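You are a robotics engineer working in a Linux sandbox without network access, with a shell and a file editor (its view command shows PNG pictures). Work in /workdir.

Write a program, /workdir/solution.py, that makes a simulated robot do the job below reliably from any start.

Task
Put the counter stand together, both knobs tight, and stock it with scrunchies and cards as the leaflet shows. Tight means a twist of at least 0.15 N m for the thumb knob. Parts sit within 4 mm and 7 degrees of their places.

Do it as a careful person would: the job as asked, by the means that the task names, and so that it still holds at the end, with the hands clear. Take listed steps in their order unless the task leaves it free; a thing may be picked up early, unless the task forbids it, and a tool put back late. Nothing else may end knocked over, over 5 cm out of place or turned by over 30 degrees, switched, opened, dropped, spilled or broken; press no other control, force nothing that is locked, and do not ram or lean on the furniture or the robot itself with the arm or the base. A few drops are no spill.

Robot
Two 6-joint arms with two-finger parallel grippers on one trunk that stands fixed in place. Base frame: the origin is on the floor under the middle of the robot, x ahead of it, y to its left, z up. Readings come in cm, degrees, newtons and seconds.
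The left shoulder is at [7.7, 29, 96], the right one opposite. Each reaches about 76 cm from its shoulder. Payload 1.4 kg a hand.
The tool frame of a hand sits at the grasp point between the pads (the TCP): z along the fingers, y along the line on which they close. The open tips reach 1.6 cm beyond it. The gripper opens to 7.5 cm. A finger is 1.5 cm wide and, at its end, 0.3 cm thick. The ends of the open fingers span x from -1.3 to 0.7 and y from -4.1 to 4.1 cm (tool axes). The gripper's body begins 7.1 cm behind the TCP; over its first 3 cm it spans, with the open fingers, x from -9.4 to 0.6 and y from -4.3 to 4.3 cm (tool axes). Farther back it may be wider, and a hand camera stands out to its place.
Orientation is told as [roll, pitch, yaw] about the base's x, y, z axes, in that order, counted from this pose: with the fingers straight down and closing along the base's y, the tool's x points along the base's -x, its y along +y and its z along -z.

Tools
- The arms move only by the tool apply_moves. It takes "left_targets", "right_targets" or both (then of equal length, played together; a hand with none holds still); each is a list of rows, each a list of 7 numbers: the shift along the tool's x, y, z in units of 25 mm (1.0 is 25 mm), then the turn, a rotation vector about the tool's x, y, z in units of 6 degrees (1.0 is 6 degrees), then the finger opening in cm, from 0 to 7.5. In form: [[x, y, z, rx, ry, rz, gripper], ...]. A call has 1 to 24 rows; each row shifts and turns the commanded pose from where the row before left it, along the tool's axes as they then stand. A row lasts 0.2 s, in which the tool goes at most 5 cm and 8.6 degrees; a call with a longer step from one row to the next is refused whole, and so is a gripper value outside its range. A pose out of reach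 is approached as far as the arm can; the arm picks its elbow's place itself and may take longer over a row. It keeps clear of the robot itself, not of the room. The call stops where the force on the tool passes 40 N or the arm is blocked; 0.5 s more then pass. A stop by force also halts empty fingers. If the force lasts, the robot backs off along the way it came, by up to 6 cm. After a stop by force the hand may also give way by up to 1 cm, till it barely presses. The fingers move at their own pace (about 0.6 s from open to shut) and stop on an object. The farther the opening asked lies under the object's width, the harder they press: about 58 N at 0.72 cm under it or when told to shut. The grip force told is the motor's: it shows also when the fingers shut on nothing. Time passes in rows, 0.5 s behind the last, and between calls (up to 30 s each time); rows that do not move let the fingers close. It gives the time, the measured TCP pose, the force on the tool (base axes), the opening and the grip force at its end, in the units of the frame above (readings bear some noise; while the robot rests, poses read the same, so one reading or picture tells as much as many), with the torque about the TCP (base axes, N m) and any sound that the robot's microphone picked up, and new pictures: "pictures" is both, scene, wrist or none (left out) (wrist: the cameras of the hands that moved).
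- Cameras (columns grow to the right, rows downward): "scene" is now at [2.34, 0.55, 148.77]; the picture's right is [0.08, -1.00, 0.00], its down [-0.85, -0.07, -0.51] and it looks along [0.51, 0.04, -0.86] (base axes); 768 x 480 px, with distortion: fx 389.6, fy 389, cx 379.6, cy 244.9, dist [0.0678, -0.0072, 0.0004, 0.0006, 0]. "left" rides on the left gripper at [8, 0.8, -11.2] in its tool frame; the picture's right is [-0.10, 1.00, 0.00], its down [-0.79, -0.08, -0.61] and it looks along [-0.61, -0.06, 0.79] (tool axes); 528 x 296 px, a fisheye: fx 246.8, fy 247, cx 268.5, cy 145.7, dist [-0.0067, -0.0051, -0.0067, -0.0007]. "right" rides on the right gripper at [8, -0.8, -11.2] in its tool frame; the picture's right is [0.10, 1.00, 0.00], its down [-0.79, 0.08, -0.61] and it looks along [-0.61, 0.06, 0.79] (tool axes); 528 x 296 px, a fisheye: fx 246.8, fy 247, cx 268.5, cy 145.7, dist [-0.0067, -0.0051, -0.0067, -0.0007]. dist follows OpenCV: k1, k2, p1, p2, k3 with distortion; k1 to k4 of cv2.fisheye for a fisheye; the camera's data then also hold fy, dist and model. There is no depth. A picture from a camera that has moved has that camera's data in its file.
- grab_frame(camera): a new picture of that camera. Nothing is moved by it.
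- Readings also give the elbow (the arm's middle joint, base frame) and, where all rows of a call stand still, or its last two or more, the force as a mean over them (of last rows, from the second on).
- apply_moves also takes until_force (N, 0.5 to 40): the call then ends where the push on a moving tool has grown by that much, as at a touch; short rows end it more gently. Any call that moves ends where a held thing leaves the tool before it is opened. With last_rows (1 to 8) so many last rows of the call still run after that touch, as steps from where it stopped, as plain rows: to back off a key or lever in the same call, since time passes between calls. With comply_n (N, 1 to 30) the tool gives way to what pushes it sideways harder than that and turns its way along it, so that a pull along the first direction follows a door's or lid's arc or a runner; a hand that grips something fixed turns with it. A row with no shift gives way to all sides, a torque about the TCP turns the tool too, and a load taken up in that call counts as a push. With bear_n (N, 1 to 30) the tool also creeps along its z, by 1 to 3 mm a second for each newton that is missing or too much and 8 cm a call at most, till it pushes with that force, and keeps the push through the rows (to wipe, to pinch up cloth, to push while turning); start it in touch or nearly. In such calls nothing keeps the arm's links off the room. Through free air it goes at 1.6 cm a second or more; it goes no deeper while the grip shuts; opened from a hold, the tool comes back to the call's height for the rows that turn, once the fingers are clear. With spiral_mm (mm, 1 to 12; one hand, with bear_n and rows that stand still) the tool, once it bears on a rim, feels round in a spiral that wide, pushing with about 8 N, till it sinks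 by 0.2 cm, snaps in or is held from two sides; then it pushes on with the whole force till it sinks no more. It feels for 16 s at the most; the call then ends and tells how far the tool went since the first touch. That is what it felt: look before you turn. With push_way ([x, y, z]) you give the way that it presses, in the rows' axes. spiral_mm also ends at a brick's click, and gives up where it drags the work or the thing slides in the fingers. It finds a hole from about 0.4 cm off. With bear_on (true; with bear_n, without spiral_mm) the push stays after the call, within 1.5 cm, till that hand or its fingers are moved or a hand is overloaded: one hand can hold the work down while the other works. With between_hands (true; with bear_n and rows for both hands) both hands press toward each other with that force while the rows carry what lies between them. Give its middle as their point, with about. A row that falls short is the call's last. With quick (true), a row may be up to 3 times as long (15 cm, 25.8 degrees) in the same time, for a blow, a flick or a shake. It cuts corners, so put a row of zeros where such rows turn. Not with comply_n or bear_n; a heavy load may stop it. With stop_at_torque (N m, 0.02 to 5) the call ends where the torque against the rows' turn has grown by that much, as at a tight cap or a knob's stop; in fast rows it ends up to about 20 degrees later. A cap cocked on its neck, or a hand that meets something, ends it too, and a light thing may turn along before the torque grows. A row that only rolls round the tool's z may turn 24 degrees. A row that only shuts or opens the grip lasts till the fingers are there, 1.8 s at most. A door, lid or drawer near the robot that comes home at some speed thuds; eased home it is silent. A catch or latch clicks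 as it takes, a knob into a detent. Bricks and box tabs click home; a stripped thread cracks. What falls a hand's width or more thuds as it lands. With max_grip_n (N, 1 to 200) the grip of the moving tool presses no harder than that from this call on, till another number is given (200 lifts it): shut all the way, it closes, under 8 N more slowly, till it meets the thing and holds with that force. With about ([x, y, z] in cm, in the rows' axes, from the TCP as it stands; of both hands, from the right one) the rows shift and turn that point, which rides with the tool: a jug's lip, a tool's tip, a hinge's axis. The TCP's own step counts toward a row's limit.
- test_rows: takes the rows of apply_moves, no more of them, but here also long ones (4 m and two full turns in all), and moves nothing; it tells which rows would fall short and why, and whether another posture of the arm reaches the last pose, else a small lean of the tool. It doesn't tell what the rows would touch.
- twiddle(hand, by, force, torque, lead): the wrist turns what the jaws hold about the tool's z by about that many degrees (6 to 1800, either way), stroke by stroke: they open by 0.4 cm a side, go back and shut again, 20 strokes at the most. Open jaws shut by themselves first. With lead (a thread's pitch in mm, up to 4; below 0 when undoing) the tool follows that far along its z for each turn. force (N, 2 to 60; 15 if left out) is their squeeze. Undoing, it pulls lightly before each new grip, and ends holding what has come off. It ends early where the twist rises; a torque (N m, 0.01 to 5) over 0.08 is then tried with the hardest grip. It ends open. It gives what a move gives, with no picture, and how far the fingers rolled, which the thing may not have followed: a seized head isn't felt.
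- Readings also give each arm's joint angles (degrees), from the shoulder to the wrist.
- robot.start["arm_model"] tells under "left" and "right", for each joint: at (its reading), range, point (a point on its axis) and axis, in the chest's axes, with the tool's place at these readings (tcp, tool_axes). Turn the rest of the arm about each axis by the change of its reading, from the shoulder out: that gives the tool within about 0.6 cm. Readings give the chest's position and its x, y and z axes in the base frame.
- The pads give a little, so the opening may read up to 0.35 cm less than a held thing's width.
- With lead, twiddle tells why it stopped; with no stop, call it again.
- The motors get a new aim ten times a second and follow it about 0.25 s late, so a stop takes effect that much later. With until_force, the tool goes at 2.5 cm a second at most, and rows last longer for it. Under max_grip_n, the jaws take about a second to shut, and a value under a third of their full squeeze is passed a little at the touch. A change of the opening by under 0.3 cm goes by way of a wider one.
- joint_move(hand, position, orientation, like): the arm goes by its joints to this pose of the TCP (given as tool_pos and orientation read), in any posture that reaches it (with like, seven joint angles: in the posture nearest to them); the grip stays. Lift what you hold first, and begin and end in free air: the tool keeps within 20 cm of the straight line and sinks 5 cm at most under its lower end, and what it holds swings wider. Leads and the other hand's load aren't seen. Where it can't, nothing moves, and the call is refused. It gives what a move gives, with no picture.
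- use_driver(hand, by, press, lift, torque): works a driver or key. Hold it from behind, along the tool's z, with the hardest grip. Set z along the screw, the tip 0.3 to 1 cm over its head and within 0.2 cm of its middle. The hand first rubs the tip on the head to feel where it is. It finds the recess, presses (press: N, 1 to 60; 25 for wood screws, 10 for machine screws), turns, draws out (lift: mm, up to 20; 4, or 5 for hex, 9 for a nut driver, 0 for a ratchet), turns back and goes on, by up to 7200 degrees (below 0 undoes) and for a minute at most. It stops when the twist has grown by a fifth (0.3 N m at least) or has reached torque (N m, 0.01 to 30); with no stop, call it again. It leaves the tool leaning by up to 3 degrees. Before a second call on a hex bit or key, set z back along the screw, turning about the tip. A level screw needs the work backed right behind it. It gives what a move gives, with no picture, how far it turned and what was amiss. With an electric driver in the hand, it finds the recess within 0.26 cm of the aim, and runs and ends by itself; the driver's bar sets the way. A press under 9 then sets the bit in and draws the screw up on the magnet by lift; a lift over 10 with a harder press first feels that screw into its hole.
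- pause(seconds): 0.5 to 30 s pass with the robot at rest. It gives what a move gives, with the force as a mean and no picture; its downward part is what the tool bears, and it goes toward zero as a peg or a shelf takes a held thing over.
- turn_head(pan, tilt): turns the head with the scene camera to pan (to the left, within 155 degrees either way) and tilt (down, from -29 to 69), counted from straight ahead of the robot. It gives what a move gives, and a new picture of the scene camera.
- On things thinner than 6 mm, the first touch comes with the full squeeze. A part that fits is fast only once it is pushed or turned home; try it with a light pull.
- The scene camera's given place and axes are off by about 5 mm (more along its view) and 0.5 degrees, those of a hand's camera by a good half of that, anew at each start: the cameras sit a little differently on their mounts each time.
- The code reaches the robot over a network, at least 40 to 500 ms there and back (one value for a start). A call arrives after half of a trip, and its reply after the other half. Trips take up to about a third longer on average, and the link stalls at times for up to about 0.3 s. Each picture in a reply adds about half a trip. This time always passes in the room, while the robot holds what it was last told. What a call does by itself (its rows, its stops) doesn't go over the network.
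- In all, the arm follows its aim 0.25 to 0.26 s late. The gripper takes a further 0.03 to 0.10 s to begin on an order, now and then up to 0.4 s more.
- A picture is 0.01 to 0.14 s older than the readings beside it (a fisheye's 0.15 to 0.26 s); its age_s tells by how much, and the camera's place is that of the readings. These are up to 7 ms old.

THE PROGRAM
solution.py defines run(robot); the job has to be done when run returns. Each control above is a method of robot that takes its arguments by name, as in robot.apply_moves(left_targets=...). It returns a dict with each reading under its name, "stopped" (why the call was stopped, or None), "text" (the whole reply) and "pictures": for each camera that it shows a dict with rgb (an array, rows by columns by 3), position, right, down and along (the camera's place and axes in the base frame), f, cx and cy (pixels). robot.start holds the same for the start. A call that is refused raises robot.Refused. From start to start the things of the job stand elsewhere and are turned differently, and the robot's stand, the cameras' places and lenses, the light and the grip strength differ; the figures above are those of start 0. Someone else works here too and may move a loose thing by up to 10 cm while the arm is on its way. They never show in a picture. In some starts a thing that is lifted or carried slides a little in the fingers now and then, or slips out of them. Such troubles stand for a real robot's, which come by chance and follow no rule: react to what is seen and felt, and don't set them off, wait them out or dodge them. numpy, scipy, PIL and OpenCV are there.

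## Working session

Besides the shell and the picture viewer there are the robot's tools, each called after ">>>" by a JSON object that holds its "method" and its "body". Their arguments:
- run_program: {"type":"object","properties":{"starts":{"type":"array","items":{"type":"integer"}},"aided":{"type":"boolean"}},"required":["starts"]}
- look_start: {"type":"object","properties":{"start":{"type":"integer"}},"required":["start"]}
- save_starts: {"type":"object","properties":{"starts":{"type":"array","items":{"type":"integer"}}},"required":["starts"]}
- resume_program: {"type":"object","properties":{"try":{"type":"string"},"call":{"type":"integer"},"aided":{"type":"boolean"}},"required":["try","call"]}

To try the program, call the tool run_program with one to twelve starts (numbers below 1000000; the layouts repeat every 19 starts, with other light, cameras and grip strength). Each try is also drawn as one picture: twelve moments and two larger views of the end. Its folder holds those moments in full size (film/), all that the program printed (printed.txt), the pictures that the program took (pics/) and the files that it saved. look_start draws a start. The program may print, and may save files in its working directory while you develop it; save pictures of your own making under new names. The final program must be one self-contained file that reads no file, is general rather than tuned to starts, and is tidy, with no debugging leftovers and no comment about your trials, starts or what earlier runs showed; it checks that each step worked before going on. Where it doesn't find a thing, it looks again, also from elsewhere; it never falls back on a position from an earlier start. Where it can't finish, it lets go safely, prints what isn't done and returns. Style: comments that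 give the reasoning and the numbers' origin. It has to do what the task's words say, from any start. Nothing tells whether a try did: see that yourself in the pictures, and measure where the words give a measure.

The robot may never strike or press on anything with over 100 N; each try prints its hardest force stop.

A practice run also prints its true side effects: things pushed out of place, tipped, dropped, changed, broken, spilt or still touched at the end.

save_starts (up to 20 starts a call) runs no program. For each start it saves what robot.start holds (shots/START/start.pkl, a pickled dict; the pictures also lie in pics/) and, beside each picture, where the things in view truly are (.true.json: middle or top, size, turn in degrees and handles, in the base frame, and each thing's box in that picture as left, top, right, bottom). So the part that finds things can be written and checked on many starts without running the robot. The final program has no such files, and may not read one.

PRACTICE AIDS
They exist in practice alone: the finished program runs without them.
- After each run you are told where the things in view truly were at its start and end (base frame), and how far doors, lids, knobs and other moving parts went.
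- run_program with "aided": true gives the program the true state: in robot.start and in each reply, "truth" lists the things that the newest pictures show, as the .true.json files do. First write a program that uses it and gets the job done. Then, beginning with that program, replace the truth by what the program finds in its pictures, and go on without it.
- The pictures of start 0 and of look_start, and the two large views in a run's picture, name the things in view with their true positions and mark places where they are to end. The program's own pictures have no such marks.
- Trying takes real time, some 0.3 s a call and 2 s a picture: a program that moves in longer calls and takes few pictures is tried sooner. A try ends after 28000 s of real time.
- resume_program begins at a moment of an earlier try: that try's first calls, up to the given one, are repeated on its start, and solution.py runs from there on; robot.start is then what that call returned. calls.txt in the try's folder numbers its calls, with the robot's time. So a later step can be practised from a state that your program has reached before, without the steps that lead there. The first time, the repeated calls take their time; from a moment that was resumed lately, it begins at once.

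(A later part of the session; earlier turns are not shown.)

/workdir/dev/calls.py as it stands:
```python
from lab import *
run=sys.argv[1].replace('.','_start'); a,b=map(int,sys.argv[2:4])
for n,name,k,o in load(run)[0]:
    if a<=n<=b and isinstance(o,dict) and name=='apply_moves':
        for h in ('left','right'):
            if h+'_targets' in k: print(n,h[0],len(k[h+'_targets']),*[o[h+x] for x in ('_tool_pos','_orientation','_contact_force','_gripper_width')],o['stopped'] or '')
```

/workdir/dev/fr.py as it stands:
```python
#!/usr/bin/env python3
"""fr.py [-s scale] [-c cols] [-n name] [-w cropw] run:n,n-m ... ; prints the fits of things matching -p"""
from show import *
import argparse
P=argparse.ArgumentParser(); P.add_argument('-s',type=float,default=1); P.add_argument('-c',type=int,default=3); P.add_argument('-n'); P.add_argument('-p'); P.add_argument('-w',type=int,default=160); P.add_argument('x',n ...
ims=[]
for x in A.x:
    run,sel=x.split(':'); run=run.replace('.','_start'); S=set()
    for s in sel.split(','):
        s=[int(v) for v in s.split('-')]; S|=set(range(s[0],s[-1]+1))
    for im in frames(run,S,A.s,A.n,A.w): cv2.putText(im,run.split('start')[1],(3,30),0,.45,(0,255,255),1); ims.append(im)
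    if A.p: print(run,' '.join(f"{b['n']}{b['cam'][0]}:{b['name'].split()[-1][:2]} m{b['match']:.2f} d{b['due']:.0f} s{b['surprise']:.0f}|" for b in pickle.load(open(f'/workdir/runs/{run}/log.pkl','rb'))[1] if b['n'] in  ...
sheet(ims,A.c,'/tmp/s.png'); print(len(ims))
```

```bash
cd /workdir/dev; ./D 045.54 975 1002 120; python3 calls.py 045.54 988 1000 | cut -c1-100; ./D 045.57 340 353 100; python3 calls.py 045.57 346 353| cut -c1-100; ./D 045.57 440 520 90 | grep -v rehearsed; ./fr.py -s 2 -c 5 -n "blue card" -w 150 045.54:988-1001
```

```text
[983] card [-4.45 -0.48 0.71 -2.76 0.57 0.74]
[985] card [-3.73 -0.26 0.68 -1.21 0.63 -0.23]
[989] card [-2.03 0.17 0.07 -0.04 1.33 0.59]
[991] card [-3.77 0.02 0.39 0.41 -0.46 -0.53]
[993] card [-3.74 -0.04 0.11 -0.09 0.11 0.2 ]
[997] card [-1.86 0.2 0.19 -0.12 0.78 1.29]
[1001] TROUBLE the blue card is not on its hook
988 r 7 [36.62, -6.88, 89.05] [2.0, -40.7, -1.8] [-6.6, -1.8, -0.2] 4.38 
990 r 9 [34.54, -6.91, 89.35] [2.3, -42.2, -3.0] [3.3, 2.7, 0.3] 4.38 
992 r 2 [34.76, -7.03, 89.05] [1.7, -41.5, -2.1] [-2.3, -2.3, -0.1] 4.38 
994 r 7 [35.56, -7.01, 89.06] [2.0, -41.3, -2.8] [-4.2, -2.9, 0.2] 4.38 
995 r 7 [35.63, -7.06, 89.27] [2.1, -41.8, -2.6] [-4.0, -3.0, -0.4] 4.38 
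996 r 7 [36.76, -6.87, 89.18] [1.9, -41.0, -1.1] [-6.9, -2.0, -0.6] 4.38 
998 r 4 [36.76, -6.89, 88.95] [2.1, -40.6, -1.7] [-1.8, 1.8, 1.1] 4.38 
999 r 1 [37.08, -7.09, 89.0] [2.1, -41.1, -2.3] [-3.2, -1.3, 1.1] 5.6 
1000 r 4 [34.94, -6.92, 89.44] [2.9, -41.6, -2.6] [2.9, 2.5, 0.3] 5.6 
[352] TROUBLE the left arm does not reach
347 l 5 [67.89, 26.35, 74.25] [-0.1, -34.9, -12.8] [-16.3, 0.4, 3.4] 7.47 
348 l 1 [68.1, 26.49, 74.17] [0.0, -35.5, -12.7] [-3.9, 0.7, 1.0] 5.57 
349 l 4 [67.94, 26.44, 76.97] [0.0, -35.4, -12.6] [0.2, 0.4, -1.8] 5.57 
351 l 24 [39.65, -16.33, 86.63] [1.7, -35.6, -42.6] [-7.6, 10.0, -1.4] 5.57 
353 l 14 [39.54, -16.37, 92.15] [1.5, -35.2, -42.8] [-0.7, 0.5, -1.8] 5.57 
[441] knob [-0.07 0.07 1.29]
[445] pecked 0 [ 0.29 -0.19 0.2 ]
[447] knob [-0.3 0.01 0.99]
[449] knob [0.25 0.16 1.09] pulled 1.11 0.77
[452] knob [ 0.25 -0.03 1.23] pulled 1.29 0.9
[453] knob [ 0.23 -0.03 1.25]
[459] pecked 0 [ 0.11 -0.07 0.12]
[461] knob [-0.4 -0.02 0.96]
[463] knob [ 0.33 -0.03 1.62] pulled 1.65 0.8
[466] knob [0.33 0.02 1.37] pulled 1.39 0.91
[467] knob [0.33 0.01 1.38]
[473] pecked 0 [ 0.21 -0.11 0.13]
[475] knob [-0.39 0.07 0.99]
[477] knob [0.4 0.01 1.53] pulled 1.6 0.81
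[480] knob [0.36 0.07 1.22] pulled 1.24 0.9
[481] knob [0.36 0.08 1.24]
[491] pecked 0 [ 0.24 -0.04 0.19]
[493] knob [-0.24 0.22 0.94]
[495] knob [0.29 0.07 1.43] pulled 1.43 0.78
[496] TROUBLE the left pink knob does not take the thread
[503] touched [0.01 0.13 0.1 ] [-1.6 1.8 8.6]
[512] scores [95 68 76 70 72 70 70 71 62 71 74 78 72 78 77 63 72 67 61 73 71 75 78 70 68 7
[512] fallen pink knob [34.13 24.02 75.26] [0. 0. 1.] []
[512] CHECKPOINT left pink knob
5
```

View /tmp/s.png

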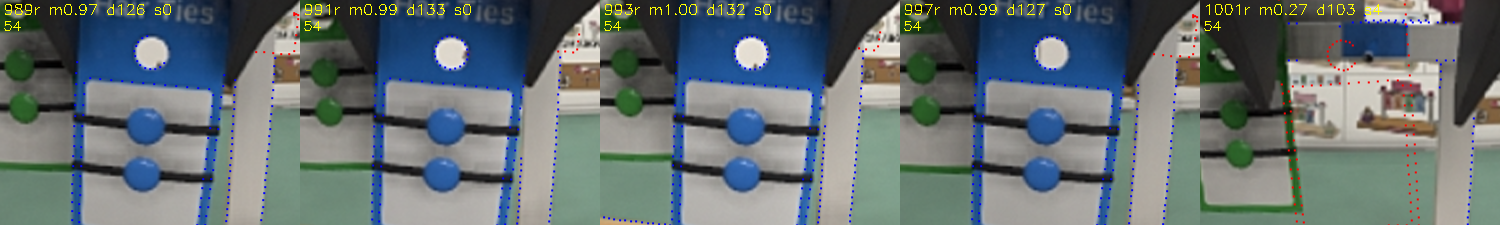

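```bash
cd /workdir/dev; ls; wc -l p*.py; ls /workdir/runs | tail -15
```

```text
D
E
a_.py
ba.py
ba1.0.pkl
ba2.2.pkl
ba4.pkl
build.py
cal13.pkl
calls.py
cand.py
e1.py
e10.py
e11.py
e12.py
e13.py
e14.py
e2.py
e3.py
e4.py
e5.py
e6.py
e7.py
e8.py
e9.py
ed.py
ends.py
fr.py
heads.py
knobs.py
lab.py
layouts.pkl
lint.py
old_parts.py
p10_geom.py
p20_vision.py
p30_parts.py
p40_world.py
p50_arm.py
p60_rig.py
p70_hands.py
p80_job.py
probe_base.py
rings.py
s1.py
s2.py
sheet.py
show.py
sim.py
t_cal.py
t_cal2.py
t_cal3.py
t_green.py
t_held.py
t_l2.py
t_lying.py
t_present.py
t_shots.py
t_survey.py
t_tip.py
tail_dev.py
    89 p10_geom.py
   370 p20_vision.py
    85 p30_parts.py
   264 p40_world.py
   425 p50_arm.py
   208 p60_rig.py
   233 p70_hands.py
   705 p80_job.py
    65 probe_base.py
  2444 total
042_start43
043_start43
044_start43
045_start54
045_start55
045_start56
045_start57
045_start58
045_start59
045_start60
045_start61
045_start62
045_start63
045_start64
045_start65
```

```bash
cd /workdir/dev; cat p80_job.py | head -330
```

```text
# ---------------------------------------------------------------- the job

KNOB_REACH = 44.0  # cm from an arm's base, fingers straight down at the height of the knobs
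WORK_SPOT = (39, 2)
PATIENCE = 5  # setbacks at one step before it is given up
TIGHT = 0.26  # N m: the task's 0.15, and twice the scatter of the readings on top


def whorl(step, count):
    """Offsets about `step` apart that fill a disc from its middle out, as a sunflower's seeds do."""
    return [step * np.sqrt(i) * np.array([np.cos(2.4 * i), np.sin(2.4 * i)]) for i in range(count)]


class Place:
    """Where a part belongs: a pose on another part."""

    def __init__(self, name, kind, colour, base, local):
        self.name, self.kind, self.colour, self.base, self.local = name, kind, colour, base, local
        self.thing, self.seat, self.finished = None, local, False

    @property
    def at(self):
        return self.base.at @ self.local

    def takes(self, thing):
        return (thing.kind, thing.colour) == (self.kind, self.colour)

    @property
    def filled(self):
        return self.thing is not None and self.thing.state == "home"

    @property
    def done(self):
        """A knob has to be tightened too, and a card squared."""
        return self.filled and (self.finished or self.kind not in ("knob", "card"))


class Job(Hands):
    def __init__(self, robot):
        super().__init__(robot)
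        self.rail, = self.all("rail")
        self.calibrated, self.rack_stood = False, None
        sides, floor = {1: "left", -1: "right"}, PLINTH_TOP - SOCKET_DEPTH

        def pair(kind, colours, base, socket, height):
            return [Place(f"{sides[side]} {colour} {kind}", kind, colour, base, shift(socket[0], side * socket[1], height))
                    for side, colour in zip(sides, colours)]

        # in the order of the leaflet
        self.places = pair("post", ["wood"] * 2, self.plinth, ROUND_SOCKET, floor)
        self.places += pair("upright", ["white"] * 2, self.plinth, SQUARE_SOCKET, floor)
        for layer, colours in enumerate(zip(STACKS[1], STACKS[-1])):
            self.places += pair("scrunchie", colours, self.plinth, ROUND_SOCKET, PLINTH_TOP + 1.4 * layer)
        self.places.append(Place("rail", "rail", "white", self.plinth, RAIL_SEAT))
        self.places += pair("knob", ["pink"] * 2, self.rail, (0, SQUARE_SOCKET[1]), RAIL_TOP)
        self.places.append(Place("header", "header", "pink", self.rail, shift(z=SLOT_FLOOR)))
        self.places += [Place(f"{colour} card", "card", colour, self.rail, shift(-4, HOOKS[colour], HOOK_HEIGHT - CARD_HOLE - CARD_PLAY))
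                        for colour in ("orange", "green", "red", "blue")]

    def begin(self):
        """Clears the view, finds the parts, and calibrates the arms on them."""
        for arm in self.arms:
            self.park(arm)
        for pan, tilt in ((0, 55), (10, 50), (-10, 60)):
            self.survey(self.turn_head(pan, tilt))
            if self.plinth.state != "lost":
                break
        else:
            raise Trouble("the plinth is not in sight")
        for arm in self.arms:
            self.calibrate(arm)
            self.park(arm)
        self.calibrated = True

    def bring(self, place, back, short=np.eye(4)):
        """Fetches a part for a place. Returns the arm, the part, and its seat in the base's axes."""
        things = [thing for thing in self.things if place.takes(thing) and thing.state in ("loose", "held")]
        if not things:
            raise Trouble(f"no part found for the {place.name}")
        arm, spin = self.fetch(things, place.at @ short, back)
        for each in self.places:
            each.thing = None if each.thing is arm.load else each.thing
        place.thing, place.seat, place.finished, arm.way_out = arm.load, place.local @ spin, False, back
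        return arm, arm.load, place.seat

    def plug(self, place):
        """Puts a post or an upright into its socket, which has only tenths of a millimetre to spare.

        The peg comes down leaning, so that its low edge dips into the socket from some
        millimetres off. It slides till that edge meets the wall, and is stood up from there.
        """
        arm, peg, seat = self.bring(place, (SOCKET_DEPTH + 1.5) * EZ)
        mouth, radius = seat @ shift(z=SOCKET_DEPTH), 0.8 if peg.round else 1.13
        lean = 16 if peg.round else 14

        def leaning(way, lean, inset, up, sway=0.0):
            return (self.plinth.at @ mouth @ turn(EZ, way) @ shift(radius - inset, 0, up) @ turn(EY, lean)
                    @ turn(EX, sway) @ shift(-radius) @ turn(EZ, -way) @ inv(peg.local))

        def ease(way):
            joints = arm.joints_for(np.array([leaning(way, lean, inset, up) for inset in (0, 0.5) for up in (-0.5, 2)]))
            leeway = arm.leeway(joints).min()
            return leeway if leeway < 0 else min(leeway / 10, arm.clearance(joints, self.solids([peg]), 2).min())

        def depth():
            return -(inv(self.plinth.at @ mouth) @ peg.at)[2, 3]

        way = max(range(45, 405, 30 if peg.round else 90), key=ease)
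        along, across, _ = (self.plinth.at @ mouth @ turn(EZ, way))[:3, :3].T
        arm.line(leaning(way, lean, 0.5, 1.2))
        eyes = [arm] + self.watch(self.other(arm), put(self.plinth.at @ mouth, [(0, 0, 0.3), (0, 0, 2)]), arm.camera)
        for _ in range(4):
            peg.loosen(peg.jolt(0.2, 3))
            self.look(eyes, self.plinth, peg)
            arm.line(leaning(way, lean, 0.5, 0.8))
            self.look(eyes, self.plinth, peg)
            foot = peg.local[:3, 3]
            arm.home_in(leaning(way, lean, 0.5, 0.3), about=foot, within=0.12)
            arm.line(leaning(way, lean, 0.5, -0.5), 0.2)
            arm.press([leaning(way, lean, 0.5 * (1 - i / 7), -0.25) for i in range(8)],
                      [min(i / 2, 2) * along + shake * across - 3.5 * EZ
                       for i, shake in enumerate((0, 0, 1, -1, 1, -1, 0.5, 0))], foot)
            arm.press([leaning(way, lean - (lean + 2) * i / 11, 0, -0.3, 1.5 * np.sin(i * np.pi / 2)) for i in range(12)],
                      1.5 * along - 4.5 * EZ, foot)
            dbg('stood', depth())
            for force in (5, 6, 7):
                arm.press([leaning(60 * i, 2 * (i < 11), 0, -depth() - 0.5) for i in range(12)], -force * EZ, foot)
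                dbg('wiggled', depth())
                if depth() > SOCKET_DEPTH - 0.2:
                    break
            arm.press([arm.at] * 3, 0 * EZ)
            self.plinth.loosen(self.plinth.jolt(0.2, 0.5))
            peg.loosen(peg.jolt(0.2, 2))
            self.look(eyes, self.plinth, peg)
            dbg('seen', depth(), rel(peg, self.plinth.at @ seat))
            if depth() > SOCKET_DEPTH - 0.5:
                hook('plugged', self, arm, peg, eyes, seat)
                self.release(arm, self.plinth, -3 * arm.at[:3, 2] + EZ)
                peg.attach(self.plinth, seat, spread(0.03, 0.5))  # let go, it stands straight on its flat foot
                return
            arm.line(shift(z=depth() + 1.2) @ arm.at, 0.6)
        raise Trouble(f"the {place.name} does not go in")

    def handles(self, arm, peg, track, tilt, swing):
        """Tool poses that hold a peg while the plinth follows a track. A post may turn in the fingers."""
        pegs = track @ peg.local
        if not peg.round:
            return pegs @ pads((0, 0, 9), swing, tilt, 0.8)
        points = (pegs @ shift(z=5))[:, :3, 3]
        return np.array([pads(point, heading(point - arm.linkage.base[:3, 3]) + swing, tilt, 0.8) for point in points])

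    def knob_reach(self, at):
        """How far the harder knob is from its arm's base, with the plinth at a pose."""
        return max(norm((put(at, (SQUARE_SOCKET[0], arm.sign * SQUARE_SOCKET[1], 0)) - arm.linkage.base[:3, 3])[:2])
                   for arm in self.arms)

    def find_track(self):
        """Poses that lead the plinth to the work spot, past the rack and over few loose things."""
        loose = [thing for thing in self.things[2:] if thing.state == "loose" and not thing.parent]
        firm = self.solids(loose + [thing for thing in self.things if self.plinth in (thing, thing.parent)])
        skins = [put(thing.at, thing.skin) * (1, 1, 0) + (0, 0, TABLE + 1) for thing in loose]
        start = np.r_[self.plinth.at[:2, 3], heading(self.plinth.at[:, 0])]
        rim = self.plinth.skin[self.plinth.skin[:, 2] < 1] + EZ
        least = min(firm.gap(put(self.plinth.at, rim)).min() - 0.2, 2)
        legs = {}

        def leg(a, b):
            if (a, b) not in legs:
                count = int(max(norm(np.subtract(a, b)[:2]) / 0.8, abs(a[2] - b[2]) / 2.5)) + 1
                track = np.array([shift(x, y, TABLE) @ turn(EZ, yaw) for x, y, yaw in np.linspace(a, b, count + 1)[1:]])
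                swept = sum((self.plinth.shape.bulk(at) for at in track[::-3]), Shape())
                clear = firm.gap(np.concatenate([put(at, rim) for at in track[::-2]])).min() > least
                legs[a, b] = track, swept, {thing for thing, skin in zip(loose, skins) if clear and swept.gap(skin).min() < 2}, clear
            return legs[a, b]

        options = []
        reversed_ = abs(start[2]) > 45
        for goal in itertools.product((36, 38, 40), range(-4, 9, 2)):
            if self.knob_reach(shift(*goal)) > KNOB_REACH - 1.5:
                continue
            pivots = itertools.product((43, 46), range(-9, 16, 3)) if reversed_ else [goal, (start[0], goal[1]), (goal[0], start[1])]
            for pivot, yaw in itertools.product(pivots, (-360, 0, 360)):
                if abs(yaw - start[2]) < 200:
                    stops = [tuple(start), (*pivot, start[2]), (*pivot, yaw), (*goal, yaw)]
                    tracks, swept, hit, clear = zip(*map(leg, stops, stops[1:]))
                    if all(clear):
                        track, hit = np.concatenate(tracks), set().union(*hit)
                        cost = norm(np.subtract(goal, WORK_SPOT)) + 4 * len(hit) + 0.1 * len(track)
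                        options.append((cost, track, sum(swept, Shape()), [thing for thing in loose if thing in hit]))
        if not options:
            raise Trouble("no room to draw the plinth near")
        return min(options, key=lambda option: option[0])[1:]

    def holds(self, arm, pegs, track):
        """The best ways for an arm to hold one of some pegs: (poses that it lasts, ease, joints, how)."""
        stand = [thing for thing in self.things if self.plinth in (thing, thing.parent)]
        room, options = self.solids(stand), []
        for peg in pegs:
            rest = sum((thing.shape.bulk(inv(self.plinth.at) @ thing.at) for thing in stand if thing is not peg), Shape())
            styles = (range(-10, 61, 10), range(-60, 61, 20)) if peg.round else (range(40, 71, 10), range(0, 360, 90))
            for tilt, swing in itertools.product(*styles):
                tools = self.handles(arm, peg, track, tilt, swing)
                joints = arm.joints_for(np.array([tools, tools @ shift(z=-4)]))
                fine = (arm.leeway(joints).min(0) > 2).cumprod().astype(bool)
                if fine.any():
                    points, radii = arm.balls(joints[0, fine], 3.6)
                    gaps = rest.gap(np.concatenate([put(inv(at), some) for at, some in zip(track, points)]))
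                    gaps = (gaps.reshape(-1, len(radii)) - radii).min(1)
                    fine[fine] = np.minimum(gaps, arm.clearance(joints[0, fine], room, 3.6)) > 1
                ease = -abs(tilt - 25) - (abs(swing) if peg.round else 100)
                options.append((fine.cumprod().sum(), ease, joints[0], (arm, peg, tilt, swing)))
        return sorted(options, key=lambda option: option[:2])[-20:]

    def haul(self, track):
        """Slides the plinth along a track, a hand on a peg at either end, as far as one hold allows."""
        ends = [[place.thing for place in self.places[side:4:2]] for side in (0, 1)]
        options = []
        for order in (ends, ends[::-1]):
            for a, b in itertools.product(*(self.holds(arm, pegs, track) for arm, pegs in zip(self.arms, order))):
                count = min(a[0], b[0])
                count = count and (self.left.apart(a[2][:count], b[2][:count]) > 5).cumprod().sum()
                options.append((count, a[1] + b[1], (a[3], b[3])))
        count, _, grips = max(options, key=lambda option: option[0] + option[1] / 20 + 10 * (option[0] == len(track)))
        dbg('haul', count, len(track), [(h[1].kind, h[2:]) for h in grips])
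        if count < min(len(track), 3):
            raise Trouble("the hands cannot take the plinth by its pegs")
        for arm, peg, *style in grips:
            tool = self.handles(arm, peg, self.plinth.at[None], *style)[0]
            self.close_in(arm, peg, inv(peg.at) @ tool, 3.6, -tool[:3, 2], right_of_way=arm is self.left)
        for arm, peg, *_ in grips:
            arm.grip(0, max_grip_n=8)  # lightly, so that the pegs can turn between the pads
            if abs(arm.width - 1.6) > 0.6:
                raise self.lose(peg, "is not in its socket")
        self.move({arm: arm.steps(arm.leading(arm.reach(self.handles(arm, peg, track[:count], *style))))
                   for arm, peg, *style in grips})
        lag = sum(norm((self.handles(arm, peg, track[:count], *style) - arm.at)[:, :3, 3]) for arm, peg, *style in grips)
        at = track[lag.argmin()]
        dbg('hauled', lag.argmin(), lag.min(), at[:2, 3], heading(at[:, 0]))
        self.plinth.attach(None, at, self.plinth.sliding(at, 0.7, 2))
        for arm in self.arms:
            arm.press([arm.at] * 2, 0 * EZ)
            arm.grip(3.6)
        for arm in self.arms:
            arm.line(arm.at @ shift(z=-4))
        if not self.look(self.arms, self.plinth):
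            raise self.lose(self.plinth, "did not follow the hands")
        dbg('seen', self.plinth.at[:2, 3], heading(self.plinth.at[:, 0]), tr('plinth'), tr('post'))

    def outlook(self, thing, spots, end):
        """The prospects of some spots for a thing, once the plinth is at the end of its track."""
        leftmost = thing is max(self.all(thing.kind), key=lambda each: each.centre[1])
        place = [place for place in self.places if place.takes(thing)][0 if leftmost else -1]
        now, self.plinth.local = self.plinth.local, end
        goal, handy = place.at, True
        if thing.kind == "knob":  # it has to lie on its own side, where the hand is clear of the hooks
            goal = end @ RAIL_SEAT @ place.local
            handy = [(inv(end) @ at)[1, 3] * np.sign(place.local[1, 3]) > 18 for at in spots]
        prospects = self.prospects(thing, spots, self.ways_home(thing, goal), handy)
        self.plinth.local = now
        return prospects

    def draw_near(self):
        """The knobs are turned from straight above, which the arms can do only close to the robot."""
        for round_ in range(20):
            if self.knob_reach(self.plinth.at) < KNOB_REACH and abs(heading(self.plinth.at[:, 0])) < 6:
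                return
            track, swept, to_move = self.find_track()
            if round_ < 8:  # later the stand is between the arms, so each knob goes to its own side now
                to_move += [knob for knob in self.all("knob", "loose") if self.outlook(knob, [knob.at], track[-1])[0] == np.inf]
            if to_move:
                spots = self.spots(to_move[0], swept)
                self.set_aside(to_move[0], spots, np.minimum(self.outlook(to_move[0], spots, track[-1]), 50))
            else:
                self.haul(track)
        raise Trouble("the plinth does not come near")

    def thread(self, place):
        """Lowers a scrunchie over its post, down onto the stack."""
        post = min(self.all("post"), key=lambda post: norm(post.centre - place.at[:3, 3]))
        above = post.local[2, 3] + POST_LENGTH - place.local[2, 3]
        arm, ring, seat = self.bring(place, (above + 2) * EZ)
        ring.loosen(ring.jolt(0.2, 3))
        self.look([arm], post, ring)
        arm.home_in(shift(z=above + 0.6) @ self.plinth.at @ seat @ inv(ring.local), within=0.15)
        self.look([arm], post, ring)
        dbg('ring', rel(ring, self.plinth.at @ seat), arm.width)
        arm.line(shift(z=0.2) @ self.plinth.at @ seat @ inv(ring.local), 0.5)
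        dbg('down', rel(ring, self.plinth.at @ seat), arm.width)
        self.release(arm, self.plinth, 4 * EZ)
        ring.attach(self.plinth, seat, ring.sliding(seat, 0.2, 1, 0.1, 2))
        self.plinth.loosen(self.plinth.jolt(0.1, 0.3))
        if self.look([arm], ring) is False:
            raise self.lose(ring, "is not on its post")
        dbg('left', rel(ring, self.plinth.at @ seat))

    def lay(self, place):
        """Lays the rail over both studs, which have half a millimetre to spare in its holes.

        Rubbing about would find nothing, for the loose uprights sway along. So it pecks.
        """
        arm, rail, seat = self.bring(place, (STUD + 1.5) * EZ)
        holes = [(0, side * SQUARE_SOCKET[1], 0) for side in (1, -1)]
        uprights = [each for each in self.places if each.kind == "upright"]

        def over(up, aside=(0, 0)):
            return self.plinth.at @ seat @ shift(*aside, up) @ inv(rail.local)

        def height(sway):
            """Looks how far the rail's higher end is above its seat."""
            for each in uprights:
                each.thing.attach(self.plinth, each.local, spread(0.02, sway))
            self.plinth.loosen(self.plinth.sliding(self.plinth.at, 0.05, 0.2, 0.05, 0.2))
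            rail.loosen(rail.jolt(0.05, 2))
            self.look(eyes, rail)
            dbg('rail', rel(rail, self.plinth.at @ seat), tr('rail'))
            return put(inv(self.plinth.at @ seat) @ rail.at, holes)[:, 2].max()

        far = max(uprights, key=lambda each: norm(each.at[:3, 3] - arm.linkage.base[:3, 3]))
        stud = put(far.at, [(0, 0, UPRIGHT_LENGTH - 1), (0, 0, STUD_TIP + 2)])
        eyes = [arm] + self.watch(self.other(arm), stud, arm.camera)
        for aside in whorl(0.05, 12):
            arm.line(over(STUD + 0.8), 0.3)
            height(0.1)
            if arm.peck(over(STUD, aside), put(rail.local, holes), 0.9) and height(2) < STUD - 0.3:
                arm.line(over(-0.3), 0.2)
                for force in (2, 3, 4):
                    arm.press([over(-0.1, 0.2 * way) for way in ring(1, count=8)[:, :2]], -force * EZ, rail.local[:3, 3])
                    arm.press([over(0)] * 3, 0 * EZ)
                    if height(2) < 0.5:
                        self.release(arm, self.plinth)
```

```bash
cd /workdir/dev; sed -n 330,710p p80_job.py
```

```text
                        self.release(arm, self.plinth)
                        rail.attach(self.plinth, seat, spread(0.15, 1))
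                        if height(1) > 0.3:
                            raise self.lose(rail, "is not down on the uprights")
                        return
        raise Trouble("the rail does not go over the studs")

    def sway(self, cm):
        """Allows for the rail having swayed on the uprights, which have play in their sockets."""
        self.rail.loosen(spread((cm, cm, 0.02), 0.3))
        for upright in self.all("upright"):
            upright.loosen(spread(0, cm / UPRIGHT_LENGTH / DEG))

    def stroke(self, arm, place, grip):
        """The headings, 7 degrees apart, of the longest clockwise turn that an arm can give a knob."""
        yaws = np.arange(360, -360, -7)
        tools = np.array([[place.at @ shift(z=up) @ turn(EZ, yaw) @ grip for yaw in yaws] for up in (0, 2.1)])
        fine = arm.leeway(arm.joints_for(tools)).min(0) > 3
        return max(np.split(yaws, np.flatnonzero(~fine)), key=len)[1:]

    def start_knob(self, place):
        """Sets a knob on its stud, turns it under a light push, and tries with a pull whether the thread has it."""
        proud = STUD - RAIL_TOP
        arm, knob, _ = self.bring(place, (proud + 1.5) * EZ)
        yaws = self.stroke(arm, place, inv(knob.local))
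        dbg('stroke', arm.side, len(yaws), arm.hold.cost)
        if len(yaws) < 5:
            raise Trouble(f"the {place.name} cannot be turned as it is held")
        self.park(self.other(arm))

        def over(up, yaw=yaws[0]):
            return place.at @ shift(z=proud + up) @ turn(EZ, yaw) @ inv(knob.local)

        def look():
            knob.loosen(knob.jolt(0.05, 2))
            self.sway(0.15)
            self.look([arm], knob)
            dbg('knob', (inv(place.at) @ knob.at)[:3, 3])

        def comes_along(yaw):
            """Lifts the knob 0.6 cm off the stud's tip, and looks whether that end of the rail has come up too."""
            arm.line(over(0.6, yaw), 0.15)
            rise = 0.25 * np.array([0, 0, 1, 1 / place.local[1, 3], 0, 0])
            doubt = np.outer(rise, rise) + spread((0.2, 0.2, 0.05), 0.6)
            fit = Fit(self.view(arm), self.rail.shape, self.rail.at, doubt, self.cover(self.rail))
            dbg('knob', (inv(fit.at @ place.local) @ knob.at)[:3, 3], 'pulled', (inv(place.at) @ knob.at)[2, 3], fit.match)
            return (inv(fit.at @ place.local) @ knob.at)[2, 3] < proud + 0.2

        look()
        arm.travel(over(1.3))
        arm.line(over(0.6), 0.3)
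        for attempt in range(4):
            if not attempt or not comes_along(yaws[0]):
                look()
                arm.peck(over(0), knob.local[:3, 3], 0.5, (0,))
            arm.press([over(-0.3, yaw) for yaw in yaws], -3 * EZ, knob.local[:3, 3], led=True)
            look()
            if comes_along(yaws[-1]):
                arm.press([over(up, yaws[-1]) for up in (0.3, 0, -0.3, -0.3)], -2 * EZ, knob.local[:3, 3], led=True)
                arm.press([arm.at] * 2, 0 * EZ)
                self.release(arm, self.rail, 2 * EZ)
                knob.attach(self.rail, place.local @ shift(z=0.5), spread(0.05, 0.5))
                return
            arm.follow(arm.reach(np.array([over(0.3, yaw) for yaw in yaws[::-1]])))
        raise Trouble(f"the {place.name} does not take the thread")

    def screw(self, place):
        """Turns a knob down, stroke by stroke, till it is tight.

        That takes six turns, and then the twist grows by 0.0075 N m a degree. The joints'
        friction reads as a twist too, so what counts is the rise over the free turns.
        """
        if not place.filled:
            self.start_knob(place)
        knob, grip = place.thing, pads((0, 0, 1.65), 0, 14, 0.8)
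        arm = max(self.arms, key=lambda arm: len(self.stroke(arm, place, grip)))
        yaws = self.stroke(arm, place, grip)
        if len(yaws) < 5:
            raise Trouble(f"the {place.name} is too far away to be turned")
        self.park(self.other(arm))
        self.sway(0.2)
        self.close_in(arm, knob, inv(knob.local) @ place.local @ turn(EZ, yaws[0]) @ grip, 4.0, 0.6 * EZ)
        tools = np.array([place.at @ turn(EZ, yaw) @ grip for yaw in yaws])
        felt, twist = [0.08], 0.0
        for _ in range(10 * 360 // np.ptp(yaws)):
            arm.grip(0, max_grip_n=200)
            if abs(arm.width - 2.45) > 0.4:
                raise self.lose(knob, "is not on its stud")
            done = 1
            while done < len(tools) and twist < TIGHT:
                count = 3 if twist < 0.1 else 1
                arm.press(tools[done:done + count], -1.5 * EZ, led=True)
                felt.append(arm.twist())
                done, twist = done + count, felt[-1] - min(np.median(felt), 0.15)
            dbg('felt', np.array(felt[-8:]), twist_to(tools[min(done, len(tools)) - 1], arm.at)[:3])
            arm.press([arm.at] * 2, 0 * EZ)
            arm.grip(4.0)
            if twist >= TIGHT:
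                print(f"The {place.name} is tight at {twist:.2f} N m.")
                place.finished = True
                knob.attach(self.rail, place.local, spread(0.03, 0.3))
                arm.line(arm.at @ shift(z=-2.5))
                return
            arm.take_aim()
            arm.follow(arm.reach(tools[::-1]))
        raise Trouble(f"the {place.name} does not get tight")

    def slide_rack(self, end):
        """Slides the rack to a pose by the foot of a card, which is pushed down so that it stays in its slot."""
        twist, arm = twist_to(self.rack.at, end), self.nearest(self.rack)
        track = between(self.rack.at, end, int(max(norm(twist[:3]) / 0.3, norm(twist[3:]) / (1.5 * DEG))) + 2)
        options = []
        for card, tilt in itertools.product(self.all("card", "loose"), (25, 35, 45)):
            grip = pads((0, 0, 2.6), 0, tilt, 0.7)
            joints = arm.joints_for(track @ card.local @ grip)
            if card.parent and arm.clearance(joints[:1], self.solids([card]), 6)[0] > 0.1:
                options.append((min(arm.leeway(joints).min(), 10) - tilt / 100, card, grip))
        if not options:
            raise Trouble("the rack cannot be moved")
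        _, card, grip = max(options, key=lambda option: option[0])
        self.close_in(arm, card, grip, 6.0, -(card.at @ grip)[:3, 2])
        arm.grip(0, max_grip_n=30)
        tools = track @ card.local @ grip
        arm.press(tools, 3 * unit(np.gradient(tools[:, :3, 3], axis=0)) - 3.5 * EZ, led=True)
        dbg('slid', card, twist[:2], twist[5] / DEG, (arm.at - tools[-1])[:3, 3], arm.force)
        arm.press([arm.at] * 2, -EZ)
        at = arm.at @ inv(card.local @ grip)
        at = shift(*at[:2, 3], TABLE) @ turn(EZ, heading(at[:, 0]))
        self.rack.attach(None, at, self.rack.sliding(at, 0.6, 3))
        arm.grip(6.0)
        arm.line(arm.at @ shift(z=-4))
        if not self.look([arm], self.rack):
            raise self.lose(self.rack, "did not follow the hand")
        dbg('rack', rel(self.rack, end), tr('card'))

    def present_header(self, header, goal):
        """The nearest pose of the rack at which the fingers can take the header flat between them.

        The arm needs some cm of reach to spare, for it grows unsteady as its elbow straightens.
        """
        arm, rack = self.nearest(self.rack), self.rack
        obstacles = self.solids([thing for thing in self.things if rack in (thing, thing.parent)])
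        least = min(obstacles.gap(put(rack.at, rack.skin)).min() - 0.1, 2)
        onward = self.costs(arm, header, goal, GRIPS["header"], 2.5 * EZ)[:, 0] < np.inf
        grips = header.local @ np.array([grip.at for grip in GRIPS["header"]])[onward]
        moves = np.array(list(itertools.product(range(-20, 5), range(-8, 9), range(-60, 21, 4))))
        ends = np.array([shift(x, y) @ rack.at @ turn(EZ, yaw) for x, y, yaw in moves])
        leeway = np.min([arm.leeway(arm.joints_for(shift(z=up) @ ends[:, None] @ grips)) for up in (0, 4)], 0)
        leeway = leeway.max(1, initial=0)
        effort = norm(moves * (1, 1, 0.25)) + 6 * moves.any(1) - 4 * np.minimum(leeway, 8)
        for i in np.argsort(effort):
            if leeway[i] > 3 and (not moves[i].any() or self.table.gap(put(ends[i], rack.skin)).max() < -1 and all(
                    obstacles.gap(put(at, rack.skin)).min() > least for at in between(rack.at, ends[i], 6))):
                dbg('present', moves[i], leeway[i])
                return ends[i] if moves[i].any() else None
        raise Trouble("the header is out of reach")

    def return_rack(self):
        for _ in range(3 * (self.rack_stood is not None)):
            off = twist_to(self.rack_stood, self.rack.at)
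            if norm(off[:3]) > 2 or norm(off[3:]) > 10 * DEG:
                self.slide_rack(self.rack_stood)
        self.rack_stood = None

    def crown(self, place):
        """Stands the header in the rail's slot: one corner first, along to the slot's end, and then level."""
        header, = self.all("header")
        for _ in range(3):
            end = self.present_header(header, place.at) if header.parent is self.rack else None
            if end is None:
                break
            self.rack_stood = self.rack.at if self.rack_stood is None else self.rack_stood
            self.slide_rack(end)
        checkpoint(self, 'presented')
        arm, header, seat = self.bring(place, 2.5 * EZ)
        depth, corner = RIDGE_TOP - SLOT_FLOOR, np.array([0, 7 * arm.sign, 0])  # the corner next to the camera

        def dipped(slant, inset, up):
            return (place.at @ pose(corner + (0, -inset * arm.sign, depth + up)) @ turn(EX, -slant * arm.sign)
                    @ pose(-corner) @ inv(header.local))

        def heights():
            """Looks how far the two lower corners are from the slot's floor."""
            header.loosen(header.jolt(0.1, 2))
            self.sway(0.1)
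            if self.look(eyes, header) is False and not arm.load:
                raise self.lose(header, "has not stayed in its slot")
            dbg('header', rel(header, place.at), tr('header'), tr('rail'))
            return norm(put(inv(place.at) @ header.at, [corner, -corner])[:, ::2])

        arm.line(dipped(8, 0.8, 1.2))
        slot = put(place.at, [(0, -4, 0), (0, 4, 0), (0, 0, 4)])
        eyes = [arm] + (self.watch(self.other(arm), slot, arm.camera) or [None])
        for _ in range(4):
            heights()
            arm.line(dipped(8, 0.8, 0.8), 0.3)
            heights()
            if arm.peck(dipped(8, 0.8, 0), put(header.local, corner), 0.7, np.array([0, 1, -1, 2, -2, 3, -3]) * 0.08):
                # The slot is only a millimetre longer than the header, so the corner is pushed against its end.
                way = [(8, inset) for inset in np.linspace(0.8, -0.2, 8)] + [(slant, -0.2) for slant in range(7, -1, -1)]
                pushes = [min(i / 2, 2.5) * arm.sign * place.at[:3, 1] - 1.5 * EZ for i in range(len(way))]
                arm.press([dipped(*step, -depth) for step in way + [(0, 0)] * 3], pushes + [-2 * EZ] * 3,
                          put(header.local, corner), led=True)
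                arm.press([arm.at] * 2, -0.5 * EZ)
                if heights().max() < 0.45:
                    self.release(arm, self.rail, -3 * arm.at[:3, 2])
                    header.attach(self.rail, seat, spread(0.1, 2))
                    if heights().max() > 0.45:
                        raise self.lose(header, "is not down in its slot")
                    return
            arm.line(dipped(8, 0.8, 1.2), 0.3)
        raise Trouble("the header does not go into its slot")

    def hook_on(self, place, short):
        """Threads a card onto its hook from the front, and lets it down `short` cm before its place."""
        run, inward = place.local[0, 3] - HOOK_TIP, place.at[:3, 0]
        arm, card, seat = self.bring(place, (short - run - 2) * inward, shift(x=-short))

        def before(out, up=CARD_PLAY):
            return place.at @ shift(-out, 0, up) @ inv(card.local)

        def hole():
            """Looks where the card's hole is, from the hook's tip."""
            card.loosen(card.jolt(0.1, 3))
            self.sway(0.1)
            self.look([arm], card)
            dbg('card', rel(card, place.at))
            return put(inv(place.at) @ card.at, CARD_HOLE * EZ) - (-run, 0, CARD_HOLE + CARD_PLAY)

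        for _ in range(4):
            hole()
            arm.line(before(run + 1), 0.5)
            hole()
            arm.take_aim()
            arm.home_in(before(run + 0.3), -inward, about=put(card.local, CARD_HOLE * EZ))
            arm.line(before(short), 0.3)
            on, *off = hole()
            if on > 0.8 and norm(off) < 0.55:
                arm.line(before(short, 0.1), 0.3)
                self.release(arm, self.rail, -2.5 * inward)
                card.attach(self.rail, seat @ shift(x=-short), spread(0.2, (3, 3, 8)))
                return
            arm.line(before(run + 1.5), 0.3)
        raise Trouble(f"the {place.name} does not go onto its hook")

    def hang(self, place):
        """Hangs a card near the tip of its hook, clear of its neighbours, and pushes it on to its place.

        A card keeps any twist that it gets on a hook. The push with two fingertips squares it.
        """
        if not place.filled:
            self.hook_on(place, 1.2)
        card = place.thing
        tips = [shift(-0.32, 0, CARD_HOLE) @ tool_axes(0, tilt) @ shift(0.7, 0, -1.55) for tilt in (38, 46, 55)]
        tips, arm = max(itertools.product(tips, self.arms[::-1]),
                        key=lambda pair: min(pair[1].leeway(pair[1].joints_for(place.at @ pair[0])), 4))
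        for _ in range(3):
            if norm((arm.at - place.at @ tips)[:3, 3]) > 6:
                arm.travel(place.at @ shift(x=-4) @ tips)
            if not self.look([arm], card):
                raise self.lose(card, "is not on its hook")
            dbg('hangs', rel(card, place.at), [t for t in tr('hang') if abs(t[0][1] - card.at[1, 3]) < 2.5])
            out, _, _, askew, _, twisted = twist_to(place.at, card.at)
            if out > -0.25 and abs(twisted) < 3.5 * DEG:
                place.finished = True
                return
            arm.opening = 3.0
            # It hangs askew if the hook is off the middle of the hole, 3.5 cm above the card's centre
            # of gravity. The fingertips take it along sideways by that much as it slides.
            push = max(-out, 0.15)
            way = np.array([1, np.clip(3.5 * askew / push, -0.4, 0.4), 0])
            arm.line(place.at @ pose(out * EX - 1.5 * way) @ tips, 0.5)
            arm.line(place.at @ pose(out * EX + push * way) @ tips, 0.1)
            card.attach(self.rail, place.local @ shift(x=(inv(place.at) @ arm.at @ inv(tips))[0, 3]), spread(0.2, (3, 3, 8)))
            arm.line(place.at @ shift(x=-1) @ tips, 0.15)
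            arm.opening = 6.0
            arm.line(place.at @ shift(x=-3) @ tips)
        raise Trouble(f"the {place.name} does not hang square")

    def locate(self, view, thing):
        """A part that was lost on its way may have dropped into its place."""
        for place in self.places:
            if place.thing is thing:
                thing.attach(place.base, place.seat, spread((1.0 if thing.kind == "card" else 0.15, 0.15, 0.15), 2))
                if self.belief.observe(view, thing, thing.shape, self.cover(thing), thing.rough).good:
                    thing.state, thing.fallen = "home", False
                    return
        super().locate(view, thing)

    def recover(self):
        """Clears the view and finds every part again, looking from elsewhere for those that are lost."""
        dropped = [thing for thing in self.things if thing.state == "lost" and thing.fallen]
        for arm in self.arms:
            arm.back_out()
        for arm in self.arms:
            self.park(arm)
        self.survey(self.view())
        for arm, x, y in itertools.product(self.arms, (40, 52), (12, 35)):
            if not arm.load and any(thing.state == "lost" for thing in self.things):
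                arm.travel(shift(x - 10, y * arm.sign, 104) @ tool_axes((y - 35) * arm.sign, x - 10), WIDE)
                self.survey(self.view(arm))
        for arm in self.arms:
            if arm.load and arm.load.kind not in ("header", "card"):  # it may sit badly in the fingers
                dropped.append(arm.load)
                with contextlib.suppress(Trouble):
                    self.put_down(arm, self.spots(arm.load))
        for thing in self.things:
            thing.fallen |= thing.state == "lost"  # the next search tries its other ways to lie too
            if thing in dropped and thing.state == "loose":
                self.study(thing)

    def inspect(self):
        """A last look at the whole stand, for a part that has left its place and lies elsewhere."""
        self.recover()
        view = self.view()
        for thing in self.things:
            if thing.state == "home":
                fit = self.observe(view, thing)
                dbg('inspect', thing, fit.match, fit.due, fit.good)
                if fit.due > 5 and not fit.good and Plan(view, self.cover(None), self.table).find(thing):
                    raise self.lose(thing, "has left its place")

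    def advance(self, place):
        if place.kind in ("scrunchie", "rail"):
            self.draw_near()
        if place.kind == "card":
            self.return_rack()
        {"post": self.plug, "upright": self.plug, "scrunchie": self.thread, "rail": self.lay,
         "knob": self.screw, "header": self.crown, "card": self.hang}[place.kind](place)

    def work(self):
        """Fills the places in order. After a setback it looks round and starts that step over."""
        setbacks, upset = [], True
        while True:
            place = next((place for place in self.places if not place.done), None)
            if setbacks.count(place) == PATIENCE:
                return
            try:
                if not self.calibrated:
                    self.begin()
                elif upset:
                    upset = False
                    self.recover()
                elif place:
                    checkpoint(self, place.name)
                    self.advance(place)
                else:
                    return self.inspect()
            except (Trouble, self.robot.Refused, np.linalg.LinAlgError) as trouble:
                print(f"Setback: {trouble}.")
                dbg('TROUBLE', trouble)
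                setbacks.append(place)
                upset = True

    def leave(self):
        """Sets down what the hands still hold, takes them away, and tells what is left to do."""
        for arm in self.arms:
            try:
                arm.back_out()
                if arm.load:
                    spots = self.spots(arm.load)  # a card cannot be laid flat; stood on its edge, it lies down itself
                    self.put_down(arm, spots + [at @ inv(arm.load.rests[0]) for at in spots])
                self.park(arm)
            except (Trouble, self.robot.Refused) as trouble:
                print(f"The {arm.side} hand is not clear: {trouble}.")
        undone = [place.name for place in self.places if not place.done]
        print(f"Not done: {', '.join(undone)}." if undone else "The stand is built and stocked.")


def run(robot):
    job = Job(robot)
    try:
        job.work()
        checkpoint(job, 'end')
    finally:
        job.leave()
```

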